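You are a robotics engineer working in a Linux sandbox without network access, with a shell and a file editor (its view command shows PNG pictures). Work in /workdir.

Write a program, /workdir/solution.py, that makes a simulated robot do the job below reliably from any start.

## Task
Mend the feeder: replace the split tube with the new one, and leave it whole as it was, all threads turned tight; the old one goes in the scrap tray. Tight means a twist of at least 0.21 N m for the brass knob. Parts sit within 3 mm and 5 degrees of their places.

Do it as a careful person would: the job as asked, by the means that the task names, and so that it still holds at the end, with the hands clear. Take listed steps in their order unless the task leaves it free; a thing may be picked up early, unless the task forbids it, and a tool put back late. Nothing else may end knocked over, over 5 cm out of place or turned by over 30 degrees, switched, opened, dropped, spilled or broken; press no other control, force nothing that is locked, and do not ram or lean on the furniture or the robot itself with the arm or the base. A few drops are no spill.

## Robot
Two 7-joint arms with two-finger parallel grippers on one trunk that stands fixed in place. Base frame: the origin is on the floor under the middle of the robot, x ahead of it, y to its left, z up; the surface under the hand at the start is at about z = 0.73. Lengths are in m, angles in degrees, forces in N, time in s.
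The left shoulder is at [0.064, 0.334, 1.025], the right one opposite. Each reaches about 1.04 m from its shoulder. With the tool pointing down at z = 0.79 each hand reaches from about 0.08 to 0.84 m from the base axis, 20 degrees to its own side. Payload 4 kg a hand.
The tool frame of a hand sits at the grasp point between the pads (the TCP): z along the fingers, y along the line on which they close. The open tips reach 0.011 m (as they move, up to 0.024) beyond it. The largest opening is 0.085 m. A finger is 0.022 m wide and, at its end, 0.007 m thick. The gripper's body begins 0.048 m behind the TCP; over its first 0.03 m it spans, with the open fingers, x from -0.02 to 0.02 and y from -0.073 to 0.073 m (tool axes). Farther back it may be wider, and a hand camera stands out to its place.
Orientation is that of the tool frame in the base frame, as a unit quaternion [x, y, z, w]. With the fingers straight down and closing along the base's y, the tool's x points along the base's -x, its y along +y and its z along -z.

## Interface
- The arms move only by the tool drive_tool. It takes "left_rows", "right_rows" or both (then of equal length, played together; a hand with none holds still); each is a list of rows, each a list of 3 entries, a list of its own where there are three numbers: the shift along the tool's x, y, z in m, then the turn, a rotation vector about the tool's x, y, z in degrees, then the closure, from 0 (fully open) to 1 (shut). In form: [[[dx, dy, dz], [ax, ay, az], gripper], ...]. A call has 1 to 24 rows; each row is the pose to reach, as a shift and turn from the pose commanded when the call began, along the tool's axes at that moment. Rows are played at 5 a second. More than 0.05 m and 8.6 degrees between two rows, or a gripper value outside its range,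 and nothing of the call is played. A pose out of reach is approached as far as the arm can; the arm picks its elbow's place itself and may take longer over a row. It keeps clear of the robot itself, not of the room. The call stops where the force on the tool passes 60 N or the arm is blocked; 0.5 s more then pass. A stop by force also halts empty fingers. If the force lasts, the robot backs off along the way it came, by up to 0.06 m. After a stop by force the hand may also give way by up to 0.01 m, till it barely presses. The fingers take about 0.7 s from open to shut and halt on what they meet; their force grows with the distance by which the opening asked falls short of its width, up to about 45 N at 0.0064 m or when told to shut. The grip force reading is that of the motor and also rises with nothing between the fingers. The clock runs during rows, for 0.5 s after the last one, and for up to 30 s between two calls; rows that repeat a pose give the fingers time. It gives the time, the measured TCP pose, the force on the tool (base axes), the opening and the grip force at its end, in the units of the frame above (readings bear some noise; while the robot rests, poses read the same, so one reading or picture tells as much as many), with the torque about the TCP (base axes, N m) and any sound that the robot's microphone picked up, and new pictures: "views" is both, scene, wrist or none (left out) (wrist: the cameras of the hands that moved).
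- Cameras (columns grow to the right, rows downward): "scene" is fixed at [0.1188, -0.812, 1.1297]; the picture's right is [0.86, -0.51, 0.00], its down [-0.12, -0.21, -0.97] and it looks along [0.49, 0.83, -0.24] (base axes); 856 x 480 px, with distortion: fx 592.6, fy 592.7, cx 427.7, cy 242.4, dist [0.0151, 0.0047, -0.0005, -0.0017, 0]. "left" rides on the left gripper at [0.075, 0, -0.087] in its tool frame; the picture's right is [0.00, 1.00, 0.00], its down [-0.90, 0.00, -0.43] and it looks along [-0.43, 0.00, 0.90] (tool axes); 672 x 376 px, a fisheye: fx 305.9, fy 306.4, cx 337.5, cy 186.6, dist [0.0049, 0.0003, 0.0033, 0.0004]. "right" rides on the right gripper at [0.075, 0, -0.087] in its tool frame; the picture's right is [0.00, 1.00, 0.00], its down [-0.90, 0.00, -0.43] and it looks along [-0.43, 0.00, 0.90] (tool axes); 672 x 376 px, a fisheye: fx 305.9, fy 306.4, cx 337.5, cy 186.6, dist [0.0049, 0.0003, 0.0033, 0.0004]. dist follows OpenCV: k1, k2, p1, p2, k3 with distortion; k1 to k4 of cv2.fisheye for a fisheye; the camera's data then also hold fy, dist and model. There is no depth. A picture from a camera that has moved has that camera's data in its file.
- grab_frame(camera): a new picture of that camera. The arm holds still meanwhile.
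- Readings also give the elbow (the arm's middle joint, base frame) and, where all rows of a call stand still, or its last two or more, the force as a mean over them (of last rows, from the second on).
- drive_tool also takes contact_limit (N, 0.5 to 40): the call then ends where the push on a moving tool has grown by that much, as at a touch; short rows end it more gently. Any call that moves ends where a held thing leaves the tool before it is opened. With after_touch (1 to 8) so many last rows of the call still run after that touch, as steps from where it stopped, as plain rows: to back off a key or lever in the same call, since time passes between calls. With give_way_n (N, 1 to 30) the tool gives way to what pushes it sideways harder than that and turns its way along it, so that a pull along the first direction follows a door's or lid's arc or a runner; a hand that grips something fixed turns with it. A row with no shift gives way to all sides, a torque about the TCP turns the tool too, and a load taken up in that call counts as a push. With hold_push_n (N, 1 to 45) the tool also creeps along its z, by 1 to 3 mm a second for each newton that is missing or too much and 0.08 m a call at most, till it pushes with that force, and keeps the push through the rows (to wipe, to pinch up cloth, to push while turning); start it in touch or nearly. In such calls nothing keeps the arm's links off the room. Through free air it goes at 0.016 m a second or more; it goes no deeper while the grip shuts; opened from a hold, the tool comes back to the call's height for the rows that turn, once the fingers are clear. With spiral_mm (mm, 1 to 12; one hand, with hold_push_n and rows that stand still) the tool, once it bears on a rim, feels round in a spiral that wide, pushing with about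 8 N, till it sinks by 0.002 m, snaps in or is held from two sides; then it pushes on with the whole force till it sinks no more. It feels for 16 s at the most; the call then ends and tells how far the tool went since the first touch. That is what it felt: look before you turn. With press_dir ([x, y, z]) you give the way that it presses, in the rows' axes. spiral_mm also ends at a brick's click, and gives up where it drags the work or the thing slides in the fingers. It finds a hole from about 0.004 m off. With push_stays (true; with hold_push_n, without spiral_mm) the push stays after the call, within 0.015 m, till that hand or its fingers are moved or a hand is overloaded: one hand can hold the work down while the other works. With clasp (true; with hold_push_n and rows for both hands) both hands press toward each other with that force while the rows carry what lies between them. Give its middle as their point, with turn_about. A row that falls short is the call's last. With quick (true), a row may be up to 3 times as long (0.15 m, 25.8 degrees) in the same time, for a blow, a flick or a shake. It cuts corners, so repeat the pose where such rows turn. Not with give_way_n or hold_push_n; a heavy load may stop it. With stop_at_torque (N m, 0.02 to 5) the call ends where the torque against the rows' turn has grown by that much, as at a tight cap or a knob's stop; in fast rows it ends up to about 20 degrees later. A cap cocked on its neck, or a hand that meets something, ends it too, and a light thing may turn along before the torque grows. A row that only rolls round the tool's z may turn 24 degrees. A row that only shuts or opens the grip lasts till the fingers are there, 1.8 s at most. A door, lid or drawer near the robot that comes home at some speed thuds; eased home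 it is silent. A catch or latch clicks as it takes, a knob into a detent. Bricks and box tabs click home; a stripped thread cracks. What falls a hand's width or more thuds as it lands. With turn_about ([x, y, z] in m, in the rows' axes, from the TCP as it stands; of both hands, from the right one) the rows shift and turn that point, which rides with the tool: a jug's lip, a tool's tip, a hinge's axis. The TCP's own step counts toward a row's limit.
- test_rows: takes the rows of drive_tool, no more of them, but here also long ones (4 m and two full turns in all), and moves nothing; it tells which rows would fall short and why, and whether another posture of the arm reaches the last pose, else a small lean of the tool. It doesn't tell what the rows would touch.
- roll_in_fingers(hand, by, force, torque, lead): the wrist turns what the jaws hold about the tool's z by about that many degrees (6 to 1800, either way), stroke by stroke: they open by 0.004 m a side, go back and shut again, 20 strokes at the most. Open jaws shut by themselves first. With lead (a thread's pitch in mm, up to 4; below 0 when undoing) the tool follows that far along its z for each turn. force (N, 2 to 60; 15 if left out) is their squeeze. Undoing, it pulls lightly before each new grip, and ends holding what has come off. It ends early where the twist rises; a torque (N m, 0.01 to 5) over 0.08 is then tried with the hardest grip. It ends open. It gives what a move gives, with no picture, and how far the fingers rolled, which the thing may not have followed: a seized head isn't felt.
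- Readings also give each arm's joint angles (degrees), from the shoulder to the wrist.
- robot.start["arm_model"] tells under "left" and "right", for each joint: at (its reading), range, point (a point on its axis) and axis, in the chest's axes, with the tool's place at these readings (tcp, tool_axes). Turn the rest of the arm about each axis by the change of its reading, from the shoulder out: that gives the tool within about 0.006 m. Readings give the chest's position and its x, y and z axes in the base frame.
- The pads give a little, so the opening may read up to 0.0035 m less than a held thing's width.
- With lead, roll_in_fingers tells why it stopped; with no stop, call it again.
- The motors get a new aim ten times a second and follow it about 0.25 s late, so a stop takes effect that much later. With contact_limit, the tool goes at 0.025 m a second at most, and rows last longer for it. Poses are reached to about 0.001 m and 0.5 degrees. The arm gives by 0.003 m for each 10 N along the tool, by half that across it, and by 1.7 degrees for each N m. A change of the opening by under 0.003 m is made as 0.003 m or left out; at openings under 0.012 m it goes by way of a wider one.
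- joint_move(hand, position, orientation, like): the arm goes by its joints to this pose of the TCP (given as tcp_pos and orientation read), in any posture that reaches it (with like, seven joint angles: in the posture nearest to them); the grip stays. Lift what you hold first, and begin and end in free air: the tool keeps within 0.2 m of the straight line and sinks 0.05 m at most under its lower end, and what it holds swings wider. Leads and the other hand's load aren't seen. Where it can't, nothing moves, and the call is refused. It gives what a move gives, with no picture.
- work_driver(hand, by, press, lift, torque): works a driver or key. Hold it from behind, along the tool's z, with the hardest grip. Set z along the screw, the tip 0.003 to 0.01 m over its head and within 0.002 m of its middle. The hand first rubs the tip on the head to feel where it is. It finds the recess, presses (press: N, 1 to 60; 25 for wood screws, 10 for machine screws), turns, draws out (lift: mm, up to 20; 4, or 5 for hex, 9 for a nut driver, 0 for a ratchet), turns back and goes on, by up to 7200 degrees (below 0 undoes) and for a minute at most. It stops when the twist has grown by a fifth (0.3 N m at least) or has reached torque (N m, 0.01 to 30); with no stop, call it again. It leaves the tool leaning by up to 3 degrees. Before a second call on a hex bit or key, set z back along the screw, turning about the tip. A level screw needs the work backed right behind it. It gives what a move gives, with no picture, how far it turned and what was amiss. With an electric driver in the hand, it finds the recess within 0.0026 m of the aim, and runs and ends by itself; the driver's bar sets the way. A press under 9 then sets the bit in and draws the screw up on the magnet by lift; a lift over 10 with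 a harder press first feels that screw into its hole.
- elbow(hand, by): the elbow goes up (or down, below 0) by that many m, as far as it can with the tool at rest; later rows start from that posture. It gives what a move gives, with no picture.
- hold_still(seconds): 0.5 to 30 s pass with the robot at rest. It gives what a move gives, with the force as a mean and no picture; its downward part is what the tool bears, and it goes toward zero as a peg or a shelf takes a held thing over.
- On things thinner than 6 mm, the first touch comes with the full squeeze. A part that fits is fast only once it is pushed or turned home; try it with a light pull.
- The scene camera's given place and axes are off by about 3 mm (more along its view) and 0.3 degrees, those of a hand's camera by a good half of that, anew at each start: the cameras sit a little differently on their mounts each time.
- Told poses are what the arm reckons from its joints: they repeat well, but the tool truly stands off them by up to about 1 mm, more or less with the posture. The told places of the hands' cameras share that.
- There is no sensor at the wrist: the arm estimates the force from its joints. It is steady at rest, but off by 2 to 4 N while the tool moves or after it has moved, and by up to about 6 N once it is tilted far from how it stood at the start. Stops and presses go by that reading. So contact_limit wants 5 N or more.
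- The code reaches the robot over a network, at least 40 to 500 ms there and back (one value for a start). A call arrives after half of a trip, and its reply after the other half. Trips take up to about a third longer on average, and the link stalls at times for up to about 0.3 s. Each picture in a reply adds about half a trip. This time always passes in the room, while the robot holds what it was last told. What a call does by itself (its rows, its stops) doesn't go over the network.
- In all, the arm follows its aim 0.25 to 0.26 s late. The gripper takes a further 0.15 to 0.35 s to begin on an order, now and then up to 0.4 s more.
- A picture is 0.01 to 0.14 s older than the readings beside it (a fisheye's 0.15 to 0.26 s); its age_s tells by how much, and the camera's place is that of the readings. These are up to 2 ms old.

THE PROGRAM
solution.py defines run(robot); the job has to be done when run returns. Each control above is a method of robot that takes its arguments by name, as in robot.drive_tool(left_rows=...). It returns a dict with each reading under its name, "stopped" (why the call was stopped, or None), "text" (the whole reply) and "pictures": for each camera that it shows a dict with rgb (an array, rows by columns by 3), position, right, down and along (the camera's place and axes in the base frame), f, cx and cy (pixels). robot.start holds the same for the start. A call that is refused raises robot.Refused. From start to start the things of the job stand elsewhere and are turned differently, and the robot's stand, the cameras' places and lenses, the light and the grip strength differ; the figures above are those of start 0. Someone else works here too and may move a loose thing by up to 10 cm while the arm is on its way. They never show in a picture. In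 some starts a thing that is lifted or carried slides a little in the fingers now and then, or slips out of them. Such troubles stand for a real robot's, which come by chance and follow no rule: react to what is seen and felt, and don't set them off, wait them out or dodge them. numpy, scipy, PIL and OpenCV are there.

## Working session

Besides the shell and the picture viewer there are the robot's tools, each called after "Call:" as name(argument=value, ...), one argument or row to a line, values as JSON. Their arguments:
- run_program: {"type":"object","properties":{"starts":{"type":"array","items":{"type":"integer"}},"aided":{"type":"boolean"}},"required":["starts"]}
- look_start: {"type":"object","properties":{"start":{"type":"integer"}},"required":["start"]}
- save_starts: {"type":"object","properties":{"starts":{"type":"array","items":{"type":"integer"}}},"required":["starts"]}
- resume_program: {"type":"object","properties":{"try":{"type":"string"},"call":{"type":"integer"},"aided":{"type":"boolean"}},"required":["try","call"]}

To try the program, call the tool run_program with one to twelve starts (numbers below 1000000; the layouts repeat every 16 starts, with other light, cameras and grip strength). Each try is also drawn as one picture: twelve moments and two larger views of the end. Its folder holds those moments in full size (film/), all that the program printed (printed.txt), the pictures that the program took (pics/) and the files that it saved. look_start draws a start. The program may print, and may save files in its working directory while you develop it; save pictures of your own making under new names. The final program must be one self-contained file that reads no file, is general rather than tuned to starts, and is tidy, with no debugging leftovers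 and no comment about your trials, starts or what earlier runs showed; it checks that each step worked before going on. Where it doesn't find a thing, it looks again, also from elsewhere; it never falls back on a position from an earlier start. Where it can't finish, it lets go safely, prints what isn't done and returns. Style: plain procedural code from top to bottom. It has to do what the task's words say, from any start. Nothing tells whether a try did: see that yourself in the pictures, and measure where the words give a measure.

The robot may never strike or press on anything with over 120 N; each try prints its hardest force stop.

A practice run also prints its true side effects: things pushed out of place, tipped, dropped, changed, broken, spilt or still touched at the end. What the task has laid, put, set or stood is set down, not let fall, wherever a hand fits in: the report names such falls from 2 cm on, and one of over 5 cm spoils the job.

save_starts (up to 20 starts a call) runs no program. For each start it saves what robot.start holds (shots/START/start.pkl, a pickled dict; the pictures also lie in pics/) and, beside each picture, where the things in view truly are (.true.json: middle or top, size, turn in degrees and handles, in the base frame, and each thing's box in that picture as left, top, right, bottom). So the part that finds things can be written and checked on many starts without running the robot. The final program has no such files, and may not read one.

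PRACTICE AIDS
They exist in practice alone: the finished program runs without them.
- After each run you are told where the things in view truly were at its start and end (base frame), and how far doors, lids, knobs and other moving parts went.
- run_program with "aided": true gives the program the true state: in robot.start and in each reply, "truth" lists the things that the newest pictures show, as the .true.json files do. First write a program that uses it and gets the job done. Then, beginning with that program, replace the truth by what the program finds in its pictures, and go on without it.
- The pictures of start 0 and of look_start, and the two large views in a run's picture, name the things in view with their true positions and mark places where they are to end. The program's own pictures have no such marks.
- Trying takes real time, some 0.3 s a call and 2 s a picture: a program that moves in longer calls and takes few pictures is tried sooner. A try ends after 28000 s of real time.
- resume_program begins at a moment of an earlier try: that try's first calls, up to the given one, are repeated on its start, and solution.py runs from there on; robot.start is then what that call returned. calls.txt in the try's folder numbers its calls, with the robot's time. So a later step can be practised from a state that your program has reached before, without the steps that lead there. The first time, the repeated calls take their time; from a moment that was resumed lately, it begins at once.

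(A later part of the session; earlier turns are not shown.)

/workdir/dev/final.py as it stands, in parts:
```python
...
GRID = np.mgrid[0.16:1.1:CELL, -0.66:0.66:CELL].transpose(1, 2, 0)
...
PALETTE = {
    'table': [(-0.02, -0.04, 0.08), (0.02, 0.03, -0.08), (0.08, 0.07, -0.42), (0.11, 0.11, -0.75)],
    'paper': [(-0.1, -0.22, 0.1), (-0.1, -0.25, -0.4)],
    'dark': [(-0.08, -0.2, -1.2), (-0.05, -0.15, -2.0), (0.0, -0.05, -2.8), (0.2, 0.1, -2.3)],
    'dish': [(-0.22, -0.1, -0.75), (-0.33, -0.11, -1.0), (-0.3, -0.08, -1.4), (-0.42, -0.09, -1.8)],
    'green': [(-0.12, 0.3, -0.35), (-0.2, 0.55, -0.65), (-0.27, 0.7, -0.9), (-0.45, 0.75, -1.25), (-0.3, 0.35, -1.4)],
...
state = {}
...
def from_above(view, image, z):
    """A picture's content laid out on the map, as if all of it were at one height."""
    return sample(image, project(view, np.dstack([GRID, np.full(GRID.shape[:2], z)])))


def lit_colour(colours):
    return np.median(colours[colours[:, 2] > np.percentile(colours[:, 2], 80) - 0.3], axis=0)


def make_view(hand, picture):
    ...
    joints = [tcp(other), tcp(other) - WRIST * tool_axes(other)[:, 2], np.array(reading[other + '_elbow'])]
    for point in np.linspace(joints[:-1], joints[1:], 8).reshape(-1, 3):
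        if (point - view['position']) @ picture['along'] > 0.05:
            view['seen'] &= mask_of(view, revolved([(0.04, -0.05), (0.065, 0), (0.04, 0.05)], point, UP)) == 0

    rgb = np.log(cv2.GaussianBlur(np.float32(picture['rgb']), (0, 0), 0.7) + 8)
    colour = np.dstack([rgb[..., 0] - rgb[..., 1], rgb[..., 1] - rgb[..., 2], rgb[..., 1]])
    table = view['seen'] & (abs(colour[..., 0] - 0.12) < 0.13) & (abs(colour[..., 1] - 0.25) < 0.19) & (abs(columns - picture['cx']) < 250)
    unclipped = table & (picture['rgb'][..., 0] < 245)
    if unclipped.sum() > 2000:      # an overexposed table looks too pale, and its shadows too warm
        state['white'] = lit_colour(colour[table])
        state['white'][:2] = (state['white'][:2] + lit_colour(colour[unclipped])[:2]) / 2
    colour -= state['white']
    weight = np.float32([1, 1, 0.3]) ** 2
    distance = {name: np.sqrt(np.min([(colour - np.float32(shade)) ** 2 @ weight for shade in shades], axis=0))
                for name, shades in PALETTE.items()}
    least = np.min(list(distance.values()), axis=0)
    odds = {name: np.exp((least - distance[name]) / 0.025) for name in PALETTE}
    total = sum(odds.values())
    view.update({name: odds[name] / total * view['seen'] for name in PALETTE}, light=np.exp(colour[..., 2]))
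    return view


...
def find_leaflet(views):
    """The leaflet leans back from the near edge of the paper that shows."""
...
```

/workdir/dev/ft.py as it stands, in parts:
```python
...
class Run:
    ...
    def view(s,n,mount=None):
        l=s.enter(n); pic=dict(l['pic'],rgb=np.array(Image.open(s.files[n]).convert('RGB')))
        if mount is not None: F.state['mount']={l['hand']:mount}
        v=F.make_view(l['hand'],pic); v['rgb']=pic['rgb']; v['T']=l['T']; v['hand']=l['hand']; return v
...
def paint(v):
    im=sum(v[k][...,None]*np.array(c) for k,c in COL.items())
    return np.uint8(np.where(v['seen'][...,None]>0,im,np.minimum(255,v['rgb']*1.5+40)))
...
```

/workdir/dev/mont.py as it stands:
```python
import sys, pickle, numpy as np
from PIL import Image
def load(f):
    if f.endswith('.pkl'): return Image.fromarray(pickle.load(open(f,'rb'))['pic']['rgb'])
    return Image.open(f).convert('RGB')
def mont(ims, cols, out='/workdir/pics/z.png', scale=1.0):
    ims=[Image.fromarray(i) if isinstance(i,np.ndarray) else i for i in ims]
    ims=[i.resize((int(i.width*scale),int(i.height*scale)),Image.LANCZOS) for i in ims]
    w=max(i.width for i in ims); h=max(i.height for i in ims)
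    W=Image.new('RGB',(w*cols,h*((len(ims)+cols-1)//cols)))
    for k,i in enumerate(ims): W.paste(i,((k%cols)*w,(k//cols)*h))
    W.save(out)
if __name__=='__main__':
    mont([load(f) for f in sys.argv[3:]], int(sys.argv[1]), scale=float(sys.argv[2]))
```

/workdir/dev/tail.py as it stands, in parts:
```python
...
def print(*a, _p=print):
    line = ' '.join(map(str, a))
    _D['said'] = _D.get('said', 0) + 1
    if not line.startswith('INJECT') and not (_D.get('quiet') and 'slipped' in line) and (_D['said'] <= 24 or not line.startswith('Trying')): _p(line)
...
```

```bash
cd /workdir; sed -n 870,1298p dev/final.py
```

```text
        if 'new tube' not in on_rod() and tube != part:
            price += 0.15 * (apart(spots[:, None], np.linspace(dish[:2], end, 12)).min(axis=1) < radius(part) + 0.04)
    for spot in state['taken']:
        price += apart(spots, spot) < needed
    usable = (clear > needed) & (spots[:, 0] > 0.39) & (spots[:, 0] < 0.73) & (abs(spots[:, 1]) < 0.46)
    return spots[usable][np.argsort(price[usable])][:24:2]


def set_downs(hand, goal):
    """Poses in which the hand can set its part down, the best first."""
    held = state['held']
    part, tilt = held['part'], held['tilt']
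    load = solid(part, held['centre'], held['axis'])
    body = np.vstack([hand_points(PARTS[part]['opening'])] + ([] if goal == 'rod' else [load + 0.003 * attitude(0, tilt)[2]]))
    lying = (attitude(0, tilt) @ held['axis'])[2] < 0.5
    maps, found = maps_without(part), []
    for rank, xy in enumerate(free_spots(hand, part) if goal == 'table' else [goal_place(goal)]):
        for aside in range(-90, 91, 15):
            yaw = easy_yaw(hand, xy, 60 if lying and goal == 'table' else tilt) + aside
            axes = attitude(yaw, tilt)
            if goal == 'rod':
                centre = seated(part, xy)
            else:
                centre = resting(part, xy, axes @ held['axis'], TABLE + TRAY_FLOOR * (goal == 'tray'))
            pose = np.r_[centre - axes @ held['centre'], yaw, tilt]
            if stretch_of_arm(hand, pose) < ARM:
                found.append((rank + 0.2 * abs(aside) + crowding(pose[:3] + body @ axes.T, maps), pose))
    return [pose for _, pose in sorted(found, key=lambda way: way[0])]


def carrying_route(hand, target):
    """Waypoints to a place above a pose. The part is carried low, and high only where the way needs it."""
    held, way = state['held'], np.linspace(aims[hand]['pose'], target, 25)
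    part = held['part']
    body = np.vstack([hand_points(PARTS[part]['width']), solid(part, held['centre'], held['axis'])])
    heights = np.maximum(widened(relief(), 0.025), TABLE + (0.18 if lost else 0.02)) + PARTS[part]['slack'] + 0.004
    needed = []
    for pose in way:
        points = pose[:3] * [1, 1, 0] + body @ attitude(*pose[3:]).T
        needed.append(max((heights[cells(points)] - points[:, 2]).max(), target[2]))
    over_dish = apart(way, poses['dish'][0]) < radius('dish') + radius(part) + 0.01
    high = np.flatnonzero((needed > max(needed) - 0.05) | over_dish)
    steps = [i for i in (high[0] - 1, high[-1] + 1) if 0 < i < 24 and apart(way[i], way[[0, -1]]).min() > 0.03]
    legs = zip([0] + steps, steps + [24])
    return [np.r_[way[i, :2], max(needed[start:end + 1]), way[i, 3:]] for start, end in legs for i in (start, end)]


# ---------------------------------------------------------------- handling

def reach_for(part, goal):
    """Put the open fingers round a part. Gives the tilt for setting it down and whether it can go to its goal."""
    for hand, pose, later, direct in grasps(part, goal)[:12]:
        work_with(hand)
        if can_follow(hand, route(hand, pose, TRAVEL)):
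            break
    else:
        lost.add(part)
        raise Trouble(f'the {part} is out of reach')
    state['tried'].setdefault(part, []).append(attitude(*pose[3:]))
    above = surface(part, *poses[part])[:, 2].max() + 0.035
    follow(hand, route(hand, pose, TRAVEL)[:2], opening=OPEN)
    for z in (None, above):
        move(hand, pose[:2], z=z)
        heading = np.arctan2(*poses[part][1][1::-1])
        view = look(hand)
        if check(part, view) > 0.015:
            raise Trouble(f'the {part} has been moved')
        if turns_open_to(poses[part][1]):
            pose[3] += (np.degrees(np.arctan2(*poses[part][1][1::-1]) - heading) + 180) % 360 - 180
        pose = grasp_place(part, *pose[3:], later)
    if not state['retrying']:
        notice_changes([view, look(other_hand(hand))])
    move(hand, pose[:2], yaw=pose[3], opening=PARTS[part]['opening'])
    settle(hand)
    if lower(hand, pose[2]) and tcp(hand)[2] > pose[2] + 0.004:
        lost.add(part)
        raise Trouble(f'the fingers met something on their way to the {part}')
    settle(hand)
    return later, direct


def shut_on(hand, part):
    move(hand, opening=0)
    if abs(reading[hand + '_grip_width'] - PARTS[part]['width']) > 0.004:
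        lost.add(part)
        raise Trouble(f'the fingers did not close on the {part}')


def turn_knob(hand, yaw, **options):
    """Turn the knob in the fingers till the hand has this yaw, following the thread. Tells whether it got stiff."""
    before = aims[hand]['pose'].copy()
    stiff = move(hand, z=before[2] + PITCH * (yaw - before[3]) / 360, yaw=yaw, roll=True, **options)
    state['undone'] = min(THREAD, state['undone'] + aims[hand]['pose'][3] - before[3])
    poses['knob'] = seated('knob', poses['dish'][0]), UP
    return stiff


def grip_anew(hand, yaw):
    """Shut on the knob at this yaw. The pads draw the hand toward the knob's middle, and the aim follows."""
    move(hand, opening=PARTS['knob']['opening'])
    move(hand, yaw=yaw, roll=True)
    shut_on(hand, 'knob')
    aim, across = aims[hand]['pose'][:2], attitude(yaw, 0)[:2, 1]
    off = (tcp(hand)[:2] - aim) @ across
    if abs(off) > 0.0004:
        move(hand, aim + off * across)


def knob_is_free(hand):
    """A light pull: the hand follows only if the knob is off its thread, and then stays up."""
    z, before = aims[hand]['pose'][2], tcp(hand)[2]
    move(hand, z=z + 0.004)
    rise = tcp(hand)[2] - before
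    if rise < 0.0014:
        move(hand, z=z)
        return False
    state['undone'] = THREAD
    poses['knob'] = seated('knob', poses['dish'][0]) + rise * UP, UP
    return True


def unscrew(hand):
    middle = easy_yaw(hand, tcp(hand))
    grip_anew(hand, middle - STROKE / 2 + 90)
    for _ in range(12):
        grip_anew(hand, middle - STROKE / 2)
        turn_knob(hand, middle + STROKE / 2)
        if state['undone'] > THREAD - STROKE and knob_is_free(hand):
            return
    raise Unfinished('the knob does not come off')


def pick(part, goal):
    """Take a part in the fingers. Tells whether it can go straight to its goal."""
    later, direct = reach_for(part, goal)
    hand = state['hand']
    if part == 'knob' and whereabouts(part) == 'rod':
        unscrew(hand)
    else:
        shut_on(hand, part)
    centre, axis = poses[part]
    axes = attitude(*aims[hand]['pose'][3:])
    state['held'] = dict(part=part, tilt=later, centre=(centre - tcp(hand)) @ axes * [1, 0, 1], axis=axis @ axes)
    if move(hand, z=tcp(hand)[2] + 0.012, step=0.004, contact_limit=10):
        lower(hand, tcp(hand)[2] - 0.012)
        state['held'] = None
        lost.add(part)
        raise Trouble(f'the {part} is stuck')
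    state['tried'].clear()
    return direct


def push_over_rod(hand, part, pose):
    """Lower a part into its seat; where it bears on something before, feel round for the way in."""
    slack = PARTS[part]['slack']
    seat = pose[2] + (0.003 if part == 'knob' else slack)
    for width in (4, 7, 9):
        if not lower(hand, pose[2], 0.01, firm=7 if part == 'knob' else 12):
            lost.add('dish')
            raise Trouble(f'the {part} found no seat')
        if tcp(hand)[2] < seat:
            return
        if 'tube' in part and tcp(hand)[2] > seat + 0.03:
            lost.add('dish')
            break
        rows = rows_along(hand, [aims[hand]['pose']] * 2, roll=True)
        reply = call('drive_tool', **{hand + '_rows': rows}, hold_push_n=8, spiral_mm=width, press_dir=(-aims[hand]['axes'][2]).tolist())
        adopt_measured_pose(hand, pose[3])
        if grip_is_lost(hand):
            raise Trouble(f'the {part} slipped out of the fingers')
        caught = 'two sides' in (reply['stopped'] or '')
        if tcp(hand)[2] < (pose[2] + slack if caught else seat):
            return
        move(hand, z=tcp(hand)[2] + 0.005)
        if not caught:
            move(hand, np.r_[pose[:2], aims[hand]['pose'][2], pose[3:]])
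    raise Trouble(f'the {part} does not go over the rod')


def hides_feeder(part):
    """With a big part in the fingers the camera cannot see the feeder."""
    return part in ('new tube', 'roof')


def put(goal):
    """Carry the part in the fingers to its goal, set it down there and see that it stands."""
    hand, held = state['hand'], state['held']
    part = held['part']
    for pose in set_downs(hand, goal)[:15]:
        waypoints = carrying_route(hand, pose)
        if can_follow(hand, waypoints + [pose]):
            break
    else:
        raise Trouble(f'there is no way to set the {part} down')
    follow(hand, waypoints, step=0.025)
    if goal == 'rod':
        if not hides_feeder(part):
            before = poses['dish'][0]
            check_feeder(look(hand))
            pose[:3] += poses['dish'][0] - before
            move(hand, pose[:2])
        settle(hand)
        push_over_rod(hand, part, pose)
        if part == 'knob':
            turn_knob(hand, easy_yaw(hand, pose) - STROKE / 2, stop_at_torque=0.35)
            if knob_is_free(hand):
                raise Trouble('the knob has not caught the thread')
        poses[part] = seated(part, poses['dish'][0]), UP
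    else:
        if not lower(hand, pose[2], 0.025) or tcp(hand)[2] > pose[2] + 0.02:
            state['taken'].append(pose[:2])
            raise Trouble(f'the {part} did not come to rest on the {goal}')
        axes = attitude(*pose[3:])
        axis = axes @ held['axis']
        poses[part] = pose[:3] + axes @ held['centre'], UP if axis[2] > 0.9 else axis
    state.update(held=None, retrying=False)
    let_go(hand, PARTS[part]['opening'])
    check(part, look(hand))
    if abs(pose[4]) > 10 or is_wound_up(hand):
        rest(hand)


def let_go(hand, opening):
    """Open the fingers and lift them away. A wrist that is bent back is eased on the way up."""
    move(hand, opening=opening)
    x, y, z, yaw, tilt = aims[hand]['pose']
    if tilt < -5:
        move(hand, z=z + 0.05, step=0.025)
    move(hand, (x, y, max(TRAVEL, z), yaw, max(tilt, 0)), step=0.025)
    move(hand, opening=OPEN)


def recover(trouble):
    """Get the hand clear after a step that went wrong. A part that is still held stays in the fingers."""
    print('Trying again:', trouble)
    state['retrying'] = True
    hand = state['hand']
    if grip_is_lost(hand):
        part = state['held']['part']
        state['held'] = None
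        poses[part] = tcp(hand), UP
        lost.add(part)
        unsure.add(part)
        call('hold_still', seconds=3)
    if not state['held']:
        let_go(hand, min(OPEN, max(0.046, reading[hand + '_grip_width'] + 0.017)))
        if is_wound_up(hand) or 'reach' in str(trouble) or 'short' in str(trouble):
            rest(hand)


def tighten():
    """Run the knob down its thread and tighten it."""
    reach_for('knob', 'rod')
    hand = state['hand']
    middle = easy_yaw(hand, tcp(hand))
    grip_anew(hand, middle + STROKE / 2 - 90)
    while state['undone'] > 90:
        grip_anew(hand, middle + STROKE / 2)
        if turn_knob(hand, middle + STROKE / 2 - min(STROKE, state['undone'] - 60), stop_at_torque=0.35):
            break
    grip_anew(hand, middle + 60)
    reply = call('roll_in_fingers', hand=hand, by=min(state['undone'] + 540, 1800), force=40, torque=0.35, lead=1000 * PITCH)
    adopt_measured_pose(hand, middle)
    state['undone'] = max(60, state['undone'] - reply['fingers rolled'])
    poses['knob'] = seated('knob', poses['dish'][0]), UP
    let_go(hand, PARTS['knob']['opening'])
    check('knob', look(hand))
    if 'torque asked for' not in reply['text']:
        raise Trouble('the knob is not tight yet')
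    if state['undone'] > 450:
        unsure.update(BUILD)
        raise Trouble('the knob got tight before the parts were seated')
    state['undone'] = 0


def shift_feeder(way):
    """Lift the closed feeder a little by its knob, with a leaning hand, and set it down this far away."""
    hand = nearer_hand(poses['dish'][0])
    work_with(hand)
    yaw = easy_yaw(hand, poses['dish'][0], 30)
    follow(hand, route(hand, grasp_place('knob', yaw, 30, 30), TRAVEL)[:2], opening=OPEN)
    check('knob', look(hand))
    pose = grasp_place('knob', yaw, 30, 30)
    move(hand, pose[:2], opening=PARTS['knob']['opening'])
    lower(hand, pose[2])
    shut_on(hand, 'knob')
    follow(hand, route(hand, pose + np.r_[way, 0, 0, 0], pose[2] + 0.012), step=0.004)
    let_go(hand, PARTS['knob']['opening'])
    before = poses['dish'][0]
    move_feeder(before[:2] + way)
    check_feeder(look(hand))
    state['drawn'] += (poses['dish'][0] - before)[:2]


def draw_feeder_nearer():
    spots = GRID[(room(on_rod() + ['dish']) > radius('dish') + 0.015) & (way_from_shoulders(GRID) < reach_at(1.0) - 0.01)]
    shift_feeder(spots[np.argmin(apart(spots, poses['dish'][0]))] - poses['dish'][0][:2])


# ---------------------------------------------------------------- the job

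def obstacle_to(part, goal):
    """Another part that leaves the hand no room at this one. On the rod it is the top one, which has to go first."""
    for _, pose, _, _ in grasps(part, goal)[:1]:
        points = pose[:3] + hand_points(PARTS[part]['opening']) @ attitude(*pose[3:]).T
        for other in standing_parts():
            heights = widened(relief_of([other]), 0.004)[cells(points)]
            if other not in (part, 'dish') and np.any(heights > np.maximum(points[:, 2], TABLE)):
                return on_rod()[-1] if other in on_rod() else other
    return None


def next_carry():
    """The part to move next and its goal: strip the rod, right what lies about, scrap the split tube, build."""
    stack = on_rod()
    if stack != BUILD[:len(stack)] or unsure & set(stack):
        return stack[-1], 'tray' if stack[-1] == 'split tube' else 'table'
    carries = [(part, 'table') for part in BUILD[len(stack):] if whereabouts(part) != 'table']
    if whereabouts('split tube') != 'tray' or 'split tube' in unsure:
        carries.append(('split tube', 'tray'))
    carries = carries or [(part, 'rod') for part in BUILD[len(stack):][:1]]
    for part, goal in carries:
        if not obstacle_to(part, goal):
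            return part, goal
    return (obstacle_to(*carries[0]), 'table') if carries else None


def check_scrap():
    check('split tube', find_tray())
    if whereabouts('split tube') != 'tray':
        raise Trouble('the split tube is not in the tray')


def begin(robot):
    """The feeder is whole and shut, and it and the new tube have yet to be found."""
    for record in (state, reading, aims, poses, lost, unsure):
        record.clear()
    state.update(robot=robot, hand='left', held=None, undone=0, drawn=np.zeros(2), taken=[], tried={}, retrying=False,
                 white=np.float32([0.12, 0.25, 5.2]))
    reading.update(robot.start)
    for hand in SHOULDER:
        aims[hand] = dict(closure=0.0)
        adopt_measured_pose(hand, 180)
    middle = GRID.mean(axis=(0, 1))
    poses.update({part: (seated(part, middle), UP) for part in PARTS})
    lost.update(['dish', 'new tube'])


def look_round(pictures):
    """Bring both hands to rest, and learn where their cameras sit and where the tray and the leaflet are."""
    state['mount'] = {hand: (pictures[hand]['position'] - tcp(hand)) @ tool_axes(hand) for hand in SHOULDER}
    views = {hand: [make_view(hand, pictures[hand])] for hand in SHOULDER}
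    for hand in sorted(SHOULDER, key=lambda hand: -abs(tcp(hand)[1])):
        unwind(hand)
    for hand in SHOULDER:
        for ahead in (0.1, 0):
            move(hand, rest_pose(hand) + ahead * np.array([1, 0, -0.5, 0, 100]))
            views[hand].append(look(hand))
        state['mount'][hand] += mount_error(views[hand])
    find_leaflet([view for hand in SHOULDER for view in views[hand][1:]])
    find_tray()


def left_undone():
    steps = [f'the {part} is not on the feeder' for part in BUILD if part not in on_rod()]
    if 'split tube' not in standing_parts() or whereabouts('split tube') != 'tray':
        steps.insert(0, 'the split tube is not in the scrap tray')
    if state['undone'] > 0:
        steps.append('the knob is not tight')
    return steps


def stop_safely():
    """Set down whatever is still held, and take the hands away."""
    hand = state['hand']
    try:
        if state['held'] and not grip_is_lost(hand):
            lower(hand, TABLE)
        state['held'] = None
        let_go(hand, OPEN)
        rest(hand)
    except Trouble as trouble:
        print('The hand could not be taken away:', trouble)


def mend():
    """Carry on from wherever things are till the job is done, putting trouble right on the way."""
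    trouble = None
    for _ in range(60):
        try:
            if trouble:
                recover(trouble)
                trouble = None
            if state['held']:
                put('table')
            if 'dish' in lost:
                find_feeder()
            for part in sorted(lost):
                find(part)
            carry = next_carry()
            if carry and state['undone'] == 0 and way_from_shoulders(poses['dish'][0]) > reach_at(0.978):
                draw_feeder_nearer()
            elif carry:
                part, goal = carry
                if goal == 'rod' and hides_feeder(part):
                    check_feeder(look(hover(poses['dish'][0], 0.99)))
                unsure.discard(part)
                put(goal if pick(part, goal) else 'table')
            elif state['undone'] > 0:
                tighten()
            elif np.linalg.norm(state['drawn']) > 0.01:
                shift_feeder(-state['drawn'])
            else:
                check_scrap()
                return
        except Trouble as problem:
            trouble = problem
    raise Unfinished('too many steps went wrong')


def run(robot):
    begin(robot)
    try:
        look_round(robot.start['pictures'])
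        mend()
        print('The feeder is mended and the split tube is in the scrap tray.')
    except (Trouble, Unfinished) as reason:
        print('Not done:', '; '.join([str(reason)] + left_undone()))
        stop_safely()
```

```bash
cd /workdir; cat dev/ft.py dev/tail.py dev/reg.py; ls; ls tries | tail -40
```

```text
import sys, glob, pickle, time, json; sys.path.insert(0,'/workdir/dev')
import numpy as np, cv2
from PIL import Image
import final as F
from mont import mont
N = {'knob': 'brass knob', 'collar': 'wooden collar', 'roof': 'copper roof', 'dish': 'feeder dish', 'new tube': 'new tube', 'split tube': 'split tube'}
class Run:
    def __init__(s, d):
        s.d=d; x=pickle.load(open(d+'/looks.pkl','rb')); s.looks={l['n']:l for l in x['looks']}; s.leaflet=x['leaflet'] if x['leaflet'].shape==F.GRID.shape[:2] else np.full(F.GRID.shape[:2],F.TABLE)
        fs=sorted(glob.glob(d+'/pics/*_left.png')+glob.glob(d+'/pics/*_right.png'),key=lambda f:int(f.split('/')[-1].split('_')[0]))
        fs=[f for f in fs if not f.split('/')[-1].startswith('000')]
        s.files=dict(zip(s.looks,fs)); assert len(fs)==len(s.looks),(len(fs),len(s.looks))
    def enter(s,n):
        l=s.looks[n]; F.state.update(l['state'],leaflet=s.leaflet); F.reading.update(l['reading']); F.poses.clear(); F.poses.update(l['poses']); F.lost.clear(); F.lost.update(l['lost']); return l
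    def view(s,n,mount=None):
        l=s.enter(n); pic=dict(l['pic'],rgb=np.array(Image.open(s.files[n]).convert('RGB')))
        if mount is not None: F.state['mount']={l['hand']:mount}
        v=F.make_view(l['hand'],pic); v['rgb']=pic['rgb']; v['T']=l['T']; v['hand']=l['hand']; return v
def true(v,part):
    c=np.array(v['T'][N[part]]['centre'])
    if part=='dish': c[2]=0.7425
    return c
COL={'table':(230,230,230),'paper':(150,150,255),'dark':(30,30,30),'dish':(0,200,200),'green':(0,200,0),'bore':(0,90,0),'grey':(130,130,130),'copper':(255,120,0),'wood':(255,0,255),'brass':(255,255,0),'red':(255,0,0)}
def paint(v):
    im=sum(v[k][...,None]*np.array(c) for k,c in COL.items())
    return np.uint8(np.where(v['seen'][...,None]>0,im,np.minimum(255,v['rgb']*1.5+40)))
def overlay(v,part,c,a,size=260,half=None,cls=False):
    uv=F.project(v,F.surface(part,c,a)); m=(uv.max(0)+uv.min(0))/2; half=half or max(20,0.7*(uv.max(0)-uv.min(0)).max()); k=size/2/half
    M=np.array([[k,0,size/2-k*m[0]],[0,k,size/2-k*m[1]]])
    im=cv2.warpAffine(paint(v) if cls else v['rgb'],M,(size,size),flags=cv2.INTER_LINEAR)
    cv2.polylines(im,[cv2.convexHull(np.int32((uv*k+M[:,2])*16))],True,(0,0,255),1,cv2.LINE_AA,4)
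    return im


# ======================================================= development wrappers
import pickle, copy, time as _time, traceback
_N = {'knob': 'brass knob', 'collar': 'wooden collar', 'roof': 'copper roof', 'dish': 'feeder dish', 'new tube': 'new tube', 'split tube': 'split tube'}
_D = dict(n=0, T={}, log=[], looks=[], states={}, like=None, lastheld=None)
def _log(*a):
    _D['log'].append(f"{_D['n']:3d} {reading.get('time', 0):6.1f} " + ' '.join(str(np.round(x, 3).tolist()) if isinstance(x, (np.ndarray, float)) else str(x) for x in a))
def _true(part):
    t = _D['T'].get(_N[part])
    if not t: return None
    c = np.array(t['centre'])
    if part == 'dish': c[2] = 0.7425
    return c
def _err(part):
    c = _true(part)
    return '' if c is None else f"err {((poses[part][0] - c) * 1000).round(1).tolist()} tilt {_D['T'][_N[part]]['tilt']}"
_call = call
def call(control, **kw):
    r = _call(control, **kw)
    _D['n'] += 1
    for t in r.get('truth', []):
        old = _D['T'].get(t['name']); _D['T'][t['name']] = t
        held = state['held'] and _N[state['held']['part']]
        if old and 'centre' in t and t['name'] != held and np.linalg.norm(np.array(t['centre']) - old['centre']) > 0.004:
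            _log('MOVED', t['name'], old['centre'], t['centre'], t['tilt'])
    x = [l[:150] for l in r['text'].split('\n') if not l.startswith(('left_', 'right_', 'chest', 'time', 'taken', 'every row')) and 'joints allow' not in l]
    if x: _log('  !', control, [l.split('; the commanded')[0].replace('the force on the tool changed by as much as was asked', 'TOUCH') for l in x], tcp(state['hand']))
    if control == 'grab_frame':
        h = kw['camera']
        _D['looks'].append(dict(n=_D['n'], hand=h, pic={k: v for k, v in r['pictures'][h].items() if k != 'rgb'}, reading={k: v for k, v in reading.items() if k.startswith(('left_', 'right_', 'time'))},
                                T=dict(_D['T']), poses=dict(poses), lost=set(lost), state=copy.deepcopy({k: v for k, v in state.items() if k not in ('robot', 'leaflet')})))
    return r
_likeness = likeness
def likeness(*a):
    _D['like'] = _likeness(*a)
    return _D['like']
def _wrap(name, note):
    f = globals()[name]
    def g(*a, **k):
        t0 = _time.process_time()
        try:
            r = f(*a, **k)
        except (Trouble, Unfinished) as e:
            _log(name, 'RAISED', e, 'like', _D['like']); raise
        _log(name, *note(r, *a), f'cpu {_time.process_time() - t0:.1f}' if _time.process_time() - t0 > 3 else '')
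        return r
    globals()[name] = g
def _inhand():
    h, held = state['hand'], state['held']
    c = _true(held['part'])
    return '' if c is None else f"in hand err {((held['centre'] - (c - tcp(h)) @ tool_axes(h)) * 1000).round(1).tolist()} tilt {_D['T'][_N[held['part']]]['tilt']}"
_wrap('check', lambda r, part, v: (part, 'shift', round(r * 1000, 1), 'like', _D['like'], _err(part), whereabouts(part)))
_wrap('check_feeder', lambda r, v: (widest_of_feeder(), 'shift', round(r * 1000, 1), 'like', _D['like'], _err('dish')))
_examine = examine
def examine(part, xy):
    _log('examine', part, xy)
    for x in _examine(part, xy):
        c = _true(part)
        _log('  sighting', part, *x, '' if c is None else f"err {((x[1] - c) * 1000).round(1).tolist()} tilt {_D['T'][_N[part]]['tilt']}")
        yield x
_wrap('find', lambda r, part: (part, *poses[part], _err(part), whereabouts(part)))
_wrap('find_on_rod', lambda r, part: (part, r, 'like', _D['like']))
_wrap('find_tray', lambda r: (state['tray'][0], state['tray'][2], _D['T'].get('feeder scrap', {}).get('top')))
_wrap('mount_error', lambda r, v: (r * 1000,))
_wrap('pick', lambda r, part, goal: (part, goal, r, state['hand'], aims[state['hand']]['pose'], 'later', state['held']['tilt'], _inhand(), reading[state['hand'] + '_joint angles']))
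_wrap('push_over_rod', lambda r, hand, part, pose: (part, 'dz', round((tcp(hand)[2] - pose[2]) * 1000, 1), _inhand()))
_wrap('let_go', lambda r, hand, o: (hand, aims[hand]['pose'], reading[hand + '_joint angles']))
_wrap('recover', lambda r, t: (t,))
_wrap('next_carry', lambda r: (r,))
_wrap('shift_feeder', lambda r, w: (w, state['drawn'], _err('dish')))
_wrap('unwind', lambda r, h: (h,))
_wrap('tighten', lambda r: (r, 'undone', float(state['undone'])))
_run = run
_said = set()
def print(*a, _p=print):
    line = ' '.join(map(str, a))
    _D['said'] = _D.get('said', 0) + 1
    if not line.startswith('INJECT') and not (_D.get('quiet') and 'slipped' in line) and (_D['said'] <= 24 or not line.startswith('Trying')): _p(line)
def run(robot):
    _D['T'] = {t['name']: t for t in robot.start.get('truth', [])}
    try:
        _run(robot)
    except Exception:
        print(traceback.format_exc()[-900:])
    finally:
        print('time', round(reading['time']), 'calls', _D['n'], 'spirals', sum('first touch' in l for l in _D['log']))
        open('log.txt', 'w').write('\n'.join(_D['log']) + '\n')
        pickle.dump(dict(looks=_D['looks'], leaflet=state.get('leaflet')), open('looks.pkl', 'wb'))
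_kif = knob_is_free
_move0 = move
def move(hand, *a, **k):
    r = _move0(hand, *a, **k)
    _D.setdefault('zs', []).append(tcp(hand)[2])
    return r
def knob_is_free(hand):
    z = tcp(hand)[2]; _D['zs'] = []
    r = _kif(hand)
    _log('pull', r, round((_D['zs'][0] - z) * 1000, 1), 'undone', round(float(state['undone'])))
    return r
# regression of check() over saved looks:  reg.py module runs...
import sys, importlib
sys.modules['final']=importlib.import_module(sys.argv[1])
from ft import *
import re, collections
res=collections.defaultdict(list)
_l=F.likeness; L=[None]
def lk(*a):
    L[0]=_l(*a); return L[0]
F.likeness=lk
for d in sys.argv[2:]:
    try: r=Run(d)
    except Exception as e: print(d,e); continue
    lines=open(d+'/log.txt').read().split('\n')
    for i,line in enumerate(lines):
        m=re.match(r'\s*(\d+)\s+[\d.]+ check(_feeder)? (.+?) shift',line)
        if not m or int(m[1]) not in r.looks or i>len(lines)-4: continue
        n,part=int(m[1]),m[3]; v=r.view(n)
        if N[part] not in v['T']: continue
        w='feeder' if m[2] else F.whereabouts(part)
        if w=='astray': continue
        clues=F.clues_to(part,[v]); c0=F.poses[part][0]
        if F.apart(c0,true(v,part))>0.015: continue
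        c,a,_=F.fit(part,clues,*F.poses[part]); lk(part,clues,c,a)
        if L[0]<0.62: print('low',d[-11:],n,part,w,round(L[0],2),F.state['white'].round(2),file=sys.stderr)
        res[part,w].append((L[0],1000*F.apart(c,true(v,part))))
for k,x in sorted(res.items()):
    x=np.array(x); print(f"{k[0]:10s} {k[1]:6s} {len(x):3d} L {x[:,0].min():.2f} {np.median(x[:,0]):.2f} err {np.median(x[:,1]):.1f} {np.percentile(x[:,1],90):.1f} {x[:,1].max():.1f}")
dev
pics
runs
shots
solution.py
start0ls: cannot access 'tries': No such file or directory
```

```bash
cd /workdir; ls runs | tail -70 | tr '\n' ' '; cat > dev/lf.py <<'EOF'
from ft import *
ims=[]
for d in sys.argv[1:]:
    r=Run(d)
    ns=list(r.looks)[:4]
    vs=[r.view(n) for n in ns]
    old=r.leaflet.copy()
    F.find_leaflet(vs)
    new=F.state['leaflet']
    a=(old>F.TABLE+0.001); b=(new>F.TABLE+0.001)
    print(d[-11:],ns,a.sum(),b.sum(),(b&~a).sum(),(a&~b).sum(),[round(float((v['rgb'][...,0]>250).mean()),2) for v in vs], F.GRID[b][:,0].min() if b.any() else None)
EOF
cd dev; python lf.py ../runs/037_start* ../runs/036_start* ../runs/032_start* ../runs/024_start* ../runs/026_start*
```

```text
019_start20 020_start20 021_start0 021_start4 022_start0 023_start1 023_start2 023_start3 023_start5 023_start6 023_start7 023_start8 023_start9 024_start12 024_start15 024_start17 024_start25 024_start28 024_start30 024_start42 024_start43 025_start25 026_start12 026_start25 026_start30 026_start41 026_start44 026_start46 027_start48 027_start49 027_start50 027_start51 027_start52 027_start53 028_start51 029_start54 029_start55 029_start56 029_start57 029_start58 029_start59 030_start56 031_start56 032_start60 032_start61 032_start62 032_start63 032_start64 032_start65 032_start66 032_start67 032_start68 032_start69 032_start70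 032_start71 033_start65 034_start65 035_start65 036_start72 036_start73 036_start74 036_start75 036_start76 036_start77 037_start78 037_start79 037_start80 037_start81 037_start82 037_start83 037_start78 [4, 6, 8, 10] 7231 7232 1 0 [0.01, 0.01, 0.08, 0.02] 0.888
037_start79 [4, 6, 8, 10] 13504 13772 276 8 [0.52, 0.52, 0.0, 0.02] 0.792
037_start80 [4, 6, 8, 10] 17920 17914 0 6 [0.01, 0.01, 0.0, 0.0] 0.752
037_start81 [4, 6, 8, 10] 15345 15343 0 2 [0.0, 0.0, 0.0, 0.0] 0.784
037_start82 [4, 6, 8, 10] 15160 15182 28 6 [0.29, 0.24, 0.0, 0.0] 0.788
037_start83 [4, 6, 8, 10] 10693 10662 0 31 [0.0, 0.0, 0.0, 0.0] 0.812
036_start72 [4, 6, 8, 10] 12939 12933 0 6 [0.0, 0.01, 0.0, 0.0] 0.812
036_start73 [4, 6, 8, 10] 15848 15847 0 1 [0.0, 0.0, 0.0, 0.0] 0.78
036_start74 [4, 6, 8, 10] 13372 13366 0 6 [0.0, 0.0, 0.0, 0.0] 0.804
036_start75 [4, 6, 8, 10] 15824 15825 1 0 [0.0, 0.01, 0.0, 0.0] 0.7320000000000001
036_start76 [4, 6, 8, 10] 12474 12468 0 6 [0.0, 0.0, 0.02, 0.0] 0.8360000000000001
036_start77 [4, 6, 8, 10] 8713 8711 0 2 [0.0, 0.0, 0.0, 0.0] 0.8480000000000001
032_start60 [4, 6, 8, 10] 12480 12481 1 0 [0.05, 0.0, 0.0, 0.0] 0.8360000000000001
032_start61 [4, 6, 8, 10] 9079 9017 0 62 [0.01, 0.01, 0.0, 0.0] 0.8440000000000001
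032_start62 [4, 6, 8, 10] 7041 7038 0 3 [0.0, 0.0, 0.0, 0.0] 0.888
032_start63 [4, 6, 8, 10] 13611 13605 0 6 [0.0, 0.06, 0.0, 0.0] 0.792
032_start64 [4, 6, 8, 10] 17740 17731 0 9 [0.0, 0.0, 0.0, 0.0] 0.752
032_start65 [4, 6, 8, 10] 15105 15102 0 3 [0.0, 0.0, 0.0, 0.01] 0.784
032_start66 [4, 6, 8, 10] 14667 14666 1 2 [0.0, 0.0, 0.0, 0.0] 0.796
032_start67 [4, 6, 8, 10] 9579 10452 874 1 [0.5, 0.47, 0.05, 0.04] 0.812
032_start68 [4, 6, 8, 10] 9920 9928 9 1 [0.0, 0.02, 0.12, 0.0] 0.8560000000000001
032_start69 [4, 6, 8, 10] 9203 9262 59 0 [0.25, 0.33, 0.04, 0.04] 0.864
032_start70 [4, 6, 8, 10] 15998 15981 4 21 [0.0, 0.0, 0.06, 0.14] 0.7360000000000001
032_start71 [4, 6, 8, 10] 10680 10877 197 0 [0.33, 0.41, 0.05, 0.03] 0.8360000000000001
024_start12 [4, 6, 8, 10] 0 12031 12031 0 [0.0, 0.0, 0.08, 0.0] 0.8400000000000001
024_start15 [4, 6, 8, 10] 0 13982 13982 0 [0.0, 0.01, 0.0, 0.0] 0.792
024_start17 [4, 6, 8, 10] 0 15545 15545 0 [0.43, 0.5, 0.0, 0.0] 0.776
024_start25 [4, 6, 8, 10] 0 16035 16035 0 [0.0, 0.0, 0.0, 0.0] 0.78
024_start28 [4, 6, 8, 10] 0 12137 12137 0 [0.0, 0.0, 0.0, 0.03] 0.8400000000000001
024_start30 [4, 6, 8, 10] 0 6986 6986 0 [0.0, 0.0, 0.33, 0.04] 0.884
024_start42 [4, 6, 8, 10] 0 13142 13142 0 [0.0, 0.01, 0.0, 0.0] 0.8160000000000001
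024_start43 [4, 6, 8, 10] 0 15690 15690 0 [0.01, 0.03, 0.14, 0.0] 0.7320000000000001
026_start12 [4, 6, 8, 10] 0 12022 12022 0 [0.0, 0.0, 0.07, 0.0] 0.8360000000000001
026_start25 [4, 6, 8, 10] 0 16165 16165 0 [0.0, 0.0, 0.0, 0.0] 0.78
026_start30 [4, 6, 8, 10] 0 6917 6917 0 [0.0, 0.0, 0.33, 0.04] 0.888
026_start41 [4, 6, 8, 10] 0 15807 15807 0 [0.01, 0.0, 0.0, 0.01] 0.78
026_start44 [4, 6, 8, 10] 0 12398 12398 0 [0.29, 0.4, 0.02, 0.02] 0.8360000000000001
026_start46 [4, 6, 8, 10] 0 6527 6527 0 [0.05, 0.02, 0.0, 0.0] 0.904
```

```bash
cd /workdir/dev; cat > lf2.py <<'EOF'
from ft import *
rows=[]
for d in sys.argv[1:]:
    r=Run(d)
    ns=list(r.looks)[:4]
    vs=[r.view(n) for n in ns]
    old=r.leaflet.copy()
    F.find_leaflet(vs)
    new=F.state['leaflet']
    m=lambda h: cv2.resize(cv2.cvtColor(np.uint8((h[::-1,::-1]-F.TABLE)>0.001)*np.uint8(100)+np.uint8((h[::-1,::-1]-F.TABLE)*550),cv2.COLOR_GRAY2RGB),(336,188))
    s=lambda im: cv2.resize(im,(336,188),interpolation=cv2.INTER_AREA)
    rows.append(np.hstack([s(vs[0]['rgb']),s(paint(vs[0])),s(paint(vs[1])),m(old),m(new)]))
Image.fromarray(np.vstack(rows)).save('../pics/z.png')
EOF
python lf2.py ../runs/032_start67 ../runs/037_start79 ../runs/032_start71 ../runs/024_start17
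```

```text
(no output)
```

View /workdir/pics/z.png

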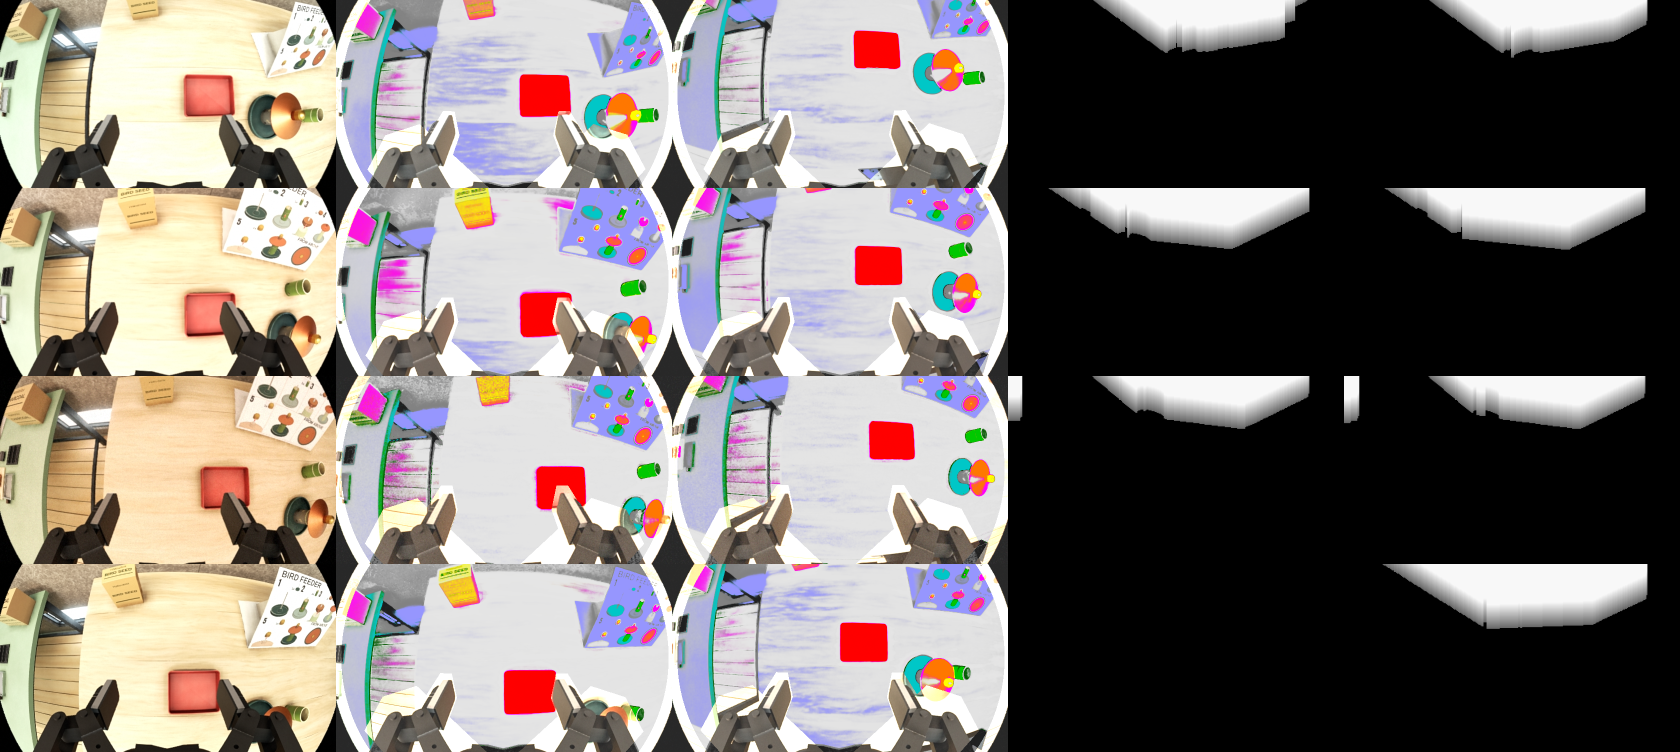

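```bash
cd /workdir/dev; cat > lf3.py <<'EOF'
from ft import *
import glob
base=list(F.PALETTE['table'])
runs=sorted(glob.glob('../runs/03[267]_start*')+glob.glob('../runs/02[46]_start*'))
R={d:Run(d) for d in runs}
res={}
for name,extra in (('now',[]),('a',[(-0.06,-0.08,0.05)]),('b',[(-0.06,-0.11,0.05)])):
    F.PALETTE['table']=base+extra
    out=[]
    for d,r in R.items():
        vs=[r.view(n) for n in list(r.looks)[:4]]
        paper = np.uint8(np.any([F.from_above(v, v['paper'], F.TABLE) > 0.5 for v in vs], axis=0)&(F.GRID[...,0]>0.3)&(abs(F.GRID[...,1])<0.55))
        F.find_leaflet(vs); L=F.state['leaflet']>F.TABLE+0.001
        if name=='now': res[d]=L
        _, labels, sizes, _ = cv2.connectedComponentsWithStats(cv2.morphologyEx(paper&np.uint8(~cv2.dilate(np.uint8(res[d]),np.ones((9,9))).astype(bool)), cv2.MORPH_OPEN, np.ones((2, 2))))
        big=sizes[1:,cv2.CC_STAT_AREA].max(initial=0)*F.CELL**2*1e4
        out.append((d[-7:],round(big),int((res[d]&~L).sum())))
    print(name,[o for o in out if o[1]>15 or o[2]>150])
EOF
python lf3.py
```

```text
now [('start17', 22, 0), ('start67', 178, 0), ('start79', 18, 0)]
a [('start12', 0, 2756), ('start15', 0, 188), ('start17', 2, 231), ('start25', 0, 342), ('start28', 0, 160), ('start30', 0, 265), ('start42', 0, 233), ('start12', 0, 2658), ('start25', 0, 345), ('start30', 0, 263), ('start44', 0, 219), ('start46', 0, 1067), ('start60', 0, 250), ('start62', 0, 184), ('start63', 0, 4314), ('start67', 10, 308), ('start68', 0, 273), ('start70', 0, 757), ('start71', 0, 179), ('start73', 0, 265), ('start74', 0, 271), ('start75', 0, 163), ('start78', 0, 219), ('start79', 0, 785), ('start80', 0, 172), ('start82', 0, 155)]
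b [('start12', 0, 3221), ('start15', 0, 284), ('start17', 0, 326), ('start25', 0, 1635), ('start28', 0, 3034), ('start30', 0, 1148), ('start42', 0, 2895), ('start43', 0, 2761), ('start12', 0, 3006), ('start25', 0, 1432), ('start30', 0, 1175), ('start41', 0, 261), ('start44', 0, 275), ('start46', 0, 1946), ('start60', 0, 333), ('start61', 0, 161), ('start62', 0, 297), ('start63', 0, 4717), ('start64', 0, 208), ('start65', 0, 155), ('start66', 0, 239), ('start67', 2, 4171), ('start68', 0, 620), ('start69', 0, 267), ('start70', 0, 8572), ('start71', 0, 246), ('start72', 0, 248), ('start73', 0, 1692), ('start74', 0, 439), ('start75', 0, 1709), ('start76', 0, 286), ('start77', 0, 607), ('start78', 0, 304), ('start79', 0, 2654), ('start80', 0, 288), ('start81', 0, 173), ('start82', 0, 236), ('start83', 0, 183)]
```

```bash
cd /workdir/dev; cp final.py final_v4.py; python - <<'EOF'
s=open('final.py').read()
old=s[s.index("    unclipped = table & (picture['rgb'][..., 0] < 245)"):s.index("    least = np.min(list(distance")]
new='''    unclipped, glare = table & (picture['rgb'][..., 0] < 245), np.zeros(3, np.float32)
    if unclipped.sum() > 2000:      # an overexposed table looks too pale, and its shadows too warm
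        glare[:2] = (lit_colour(colour[table]) - lit_colour(colour[unclipped]))[:2] / 2
        state['white'] = lit_colour(colour[table]) - glare
    colour -= state['white']
    weight = np.float32([1, 1, 0.3]) ** 2
    palette = dict(PALETTE, table=PALETTE['table'] + [PALETTE['table'][0] + glare], paper=PALETTE['paper'] + glare)
    distance = {name: np.sqrt(np.min([(colour - np.float32(shade)) ** 2 @ weight for shade in shades], axis=0))
                for name, shades in palette.items()}
'''
open('final.py','w').write(s.replace(old,new))
EOF
sed -i "s/for name,extra in .*/for name,extra in (('now',[]),):/" lf3.py; python lf3.py; python lf.py ../runs/037_start79 ../runs/032_start67 ../runs/032_start71 ../runs/037_start82 ../runs/032_start69; python reg.py final ../runs/037_start79 ../runs/032_start67 ../runs/032_start71 ../runs/037_start82 ../runs/032_start69 ../runs/032_start70 ../runs/032_start68
```

```text
now []
037_start79 [4, 6, 8, 10] 13504 13484 2 22 [0.52, 0.52, 0.0, 0.02] 0.796
032_start67 [4, 6, 8, 10] 9579 8764 0 815 [0.5, 0.47, 0.05, 0.04] 0.8360000000000001
032_start71 [4, 6, 8, 10] 10680 10676 4 8 [0.33, 0.41, 0.05, 0.03] 0.8360000000000001
037_start82 [4, 6, 8, 10] 15160 15154 0 6 [0.29, 0.24, 0.0, 0.0] 0.788
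032_start69 [4, 6, 8, 10] 9203 9203 1 1 [0.25, 0.33, 0.04, 0.04] 0.868
collar     rod     21 L 0.82 0.90 err 1.3 2.3 2.9
collar     table   31 L 0.62 0.86 err 1.7 2.7 2.9
dish       feeder  57 L 0.58 0.81 err 1.4 2.5 3.0
knob       rod     42 L 0.73 0.78 err 0.9 1.5 2.1
knob       table   20 L 0.73 0.78 err 1.1 2.3 3.1
new tube   rod      7 L 0.75 0.80 err 0.9 1.5 1.8
new tube   table   14 L 0.64 0.79 err 1.0 1.5 1.5
roof       feeder  79 L 0.80 0.88 err 1.0 1.8 2.1
roof       rod     21 L 0.94 0.95 err 1.0 1.8 1.9
roof       table   30 L 0.93 0.96 err 1.3 2.6 3.0
split tube rod     12 L 0.76 0.88 err 1.0 1.4 1.9
split tube tray     7 L 0.67 0.77 err 1.1 2.3 2.3low 032_start71 198 dish feeder 0.62 [0.13 0.25 5.46]
low 032_start70 206 dish feeder 0.58 [0.11 0.19 5.31]
```

```bash
cd /workdir/dev; sed -i "s/, paper=PALETTE\['paper'\] + glare)/)/" final.py; grep -n "palette" final.py; python lf3.py; python lf.py ../runs/037_start79 ../runs/032_start67 ../runs/032_start71 ../runs/037_start82 ../runs/032_start69;  python lf2.py ../runs/032_start67 ../runs/037_start79
```

```text
399:    palette = dict(PALETTE, table=PALETTE['table'] + [PALETTE['table'][0] + glare])
401:                for name, shades in palette.items()}
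now []
037_start79 [4, 6, 8, 10] 13504 13599 104 9 [0.52, 0.52, 0.0, 0.02] 0.792
032_start67 [4, 6, 8, 10] 9579 10335 758 2 [0.5, 0.47, 0.05, 0.04] 0.8280000000000001
032_start71 [4, 6, 8, 10] 10680 10749 70 1 [0.33, 0.41, 0.05, 0.03] 0.8360000000000001
037_start82 [4, 6, 8, 10] 15160 15170 16 6 [0.29, 0.24, 0.0, 0.0] 0.788
032_start69 [4, 6, 8, 10] 9203 9238 35 0 [0.25, 0.33, 0.04, 0.04] 0.868
```

View /workdir/pics/z.png

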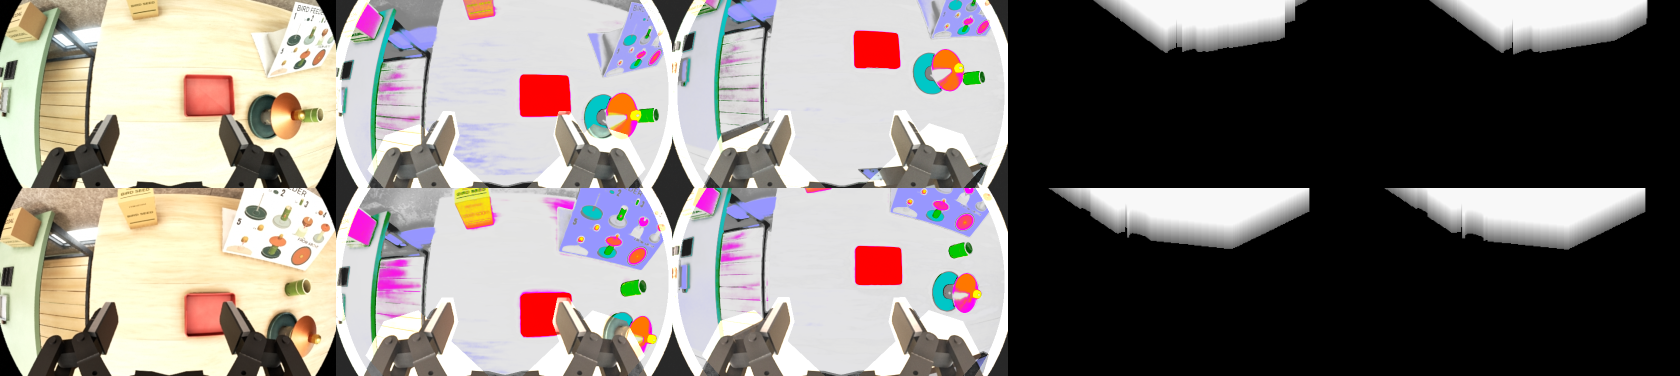

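```bash
cd /workdir; cp dev/final.py solution.py; python -m pyflakes solution.py 2>&1 | head
```

```text
python3.13: No module named pyflakes
```

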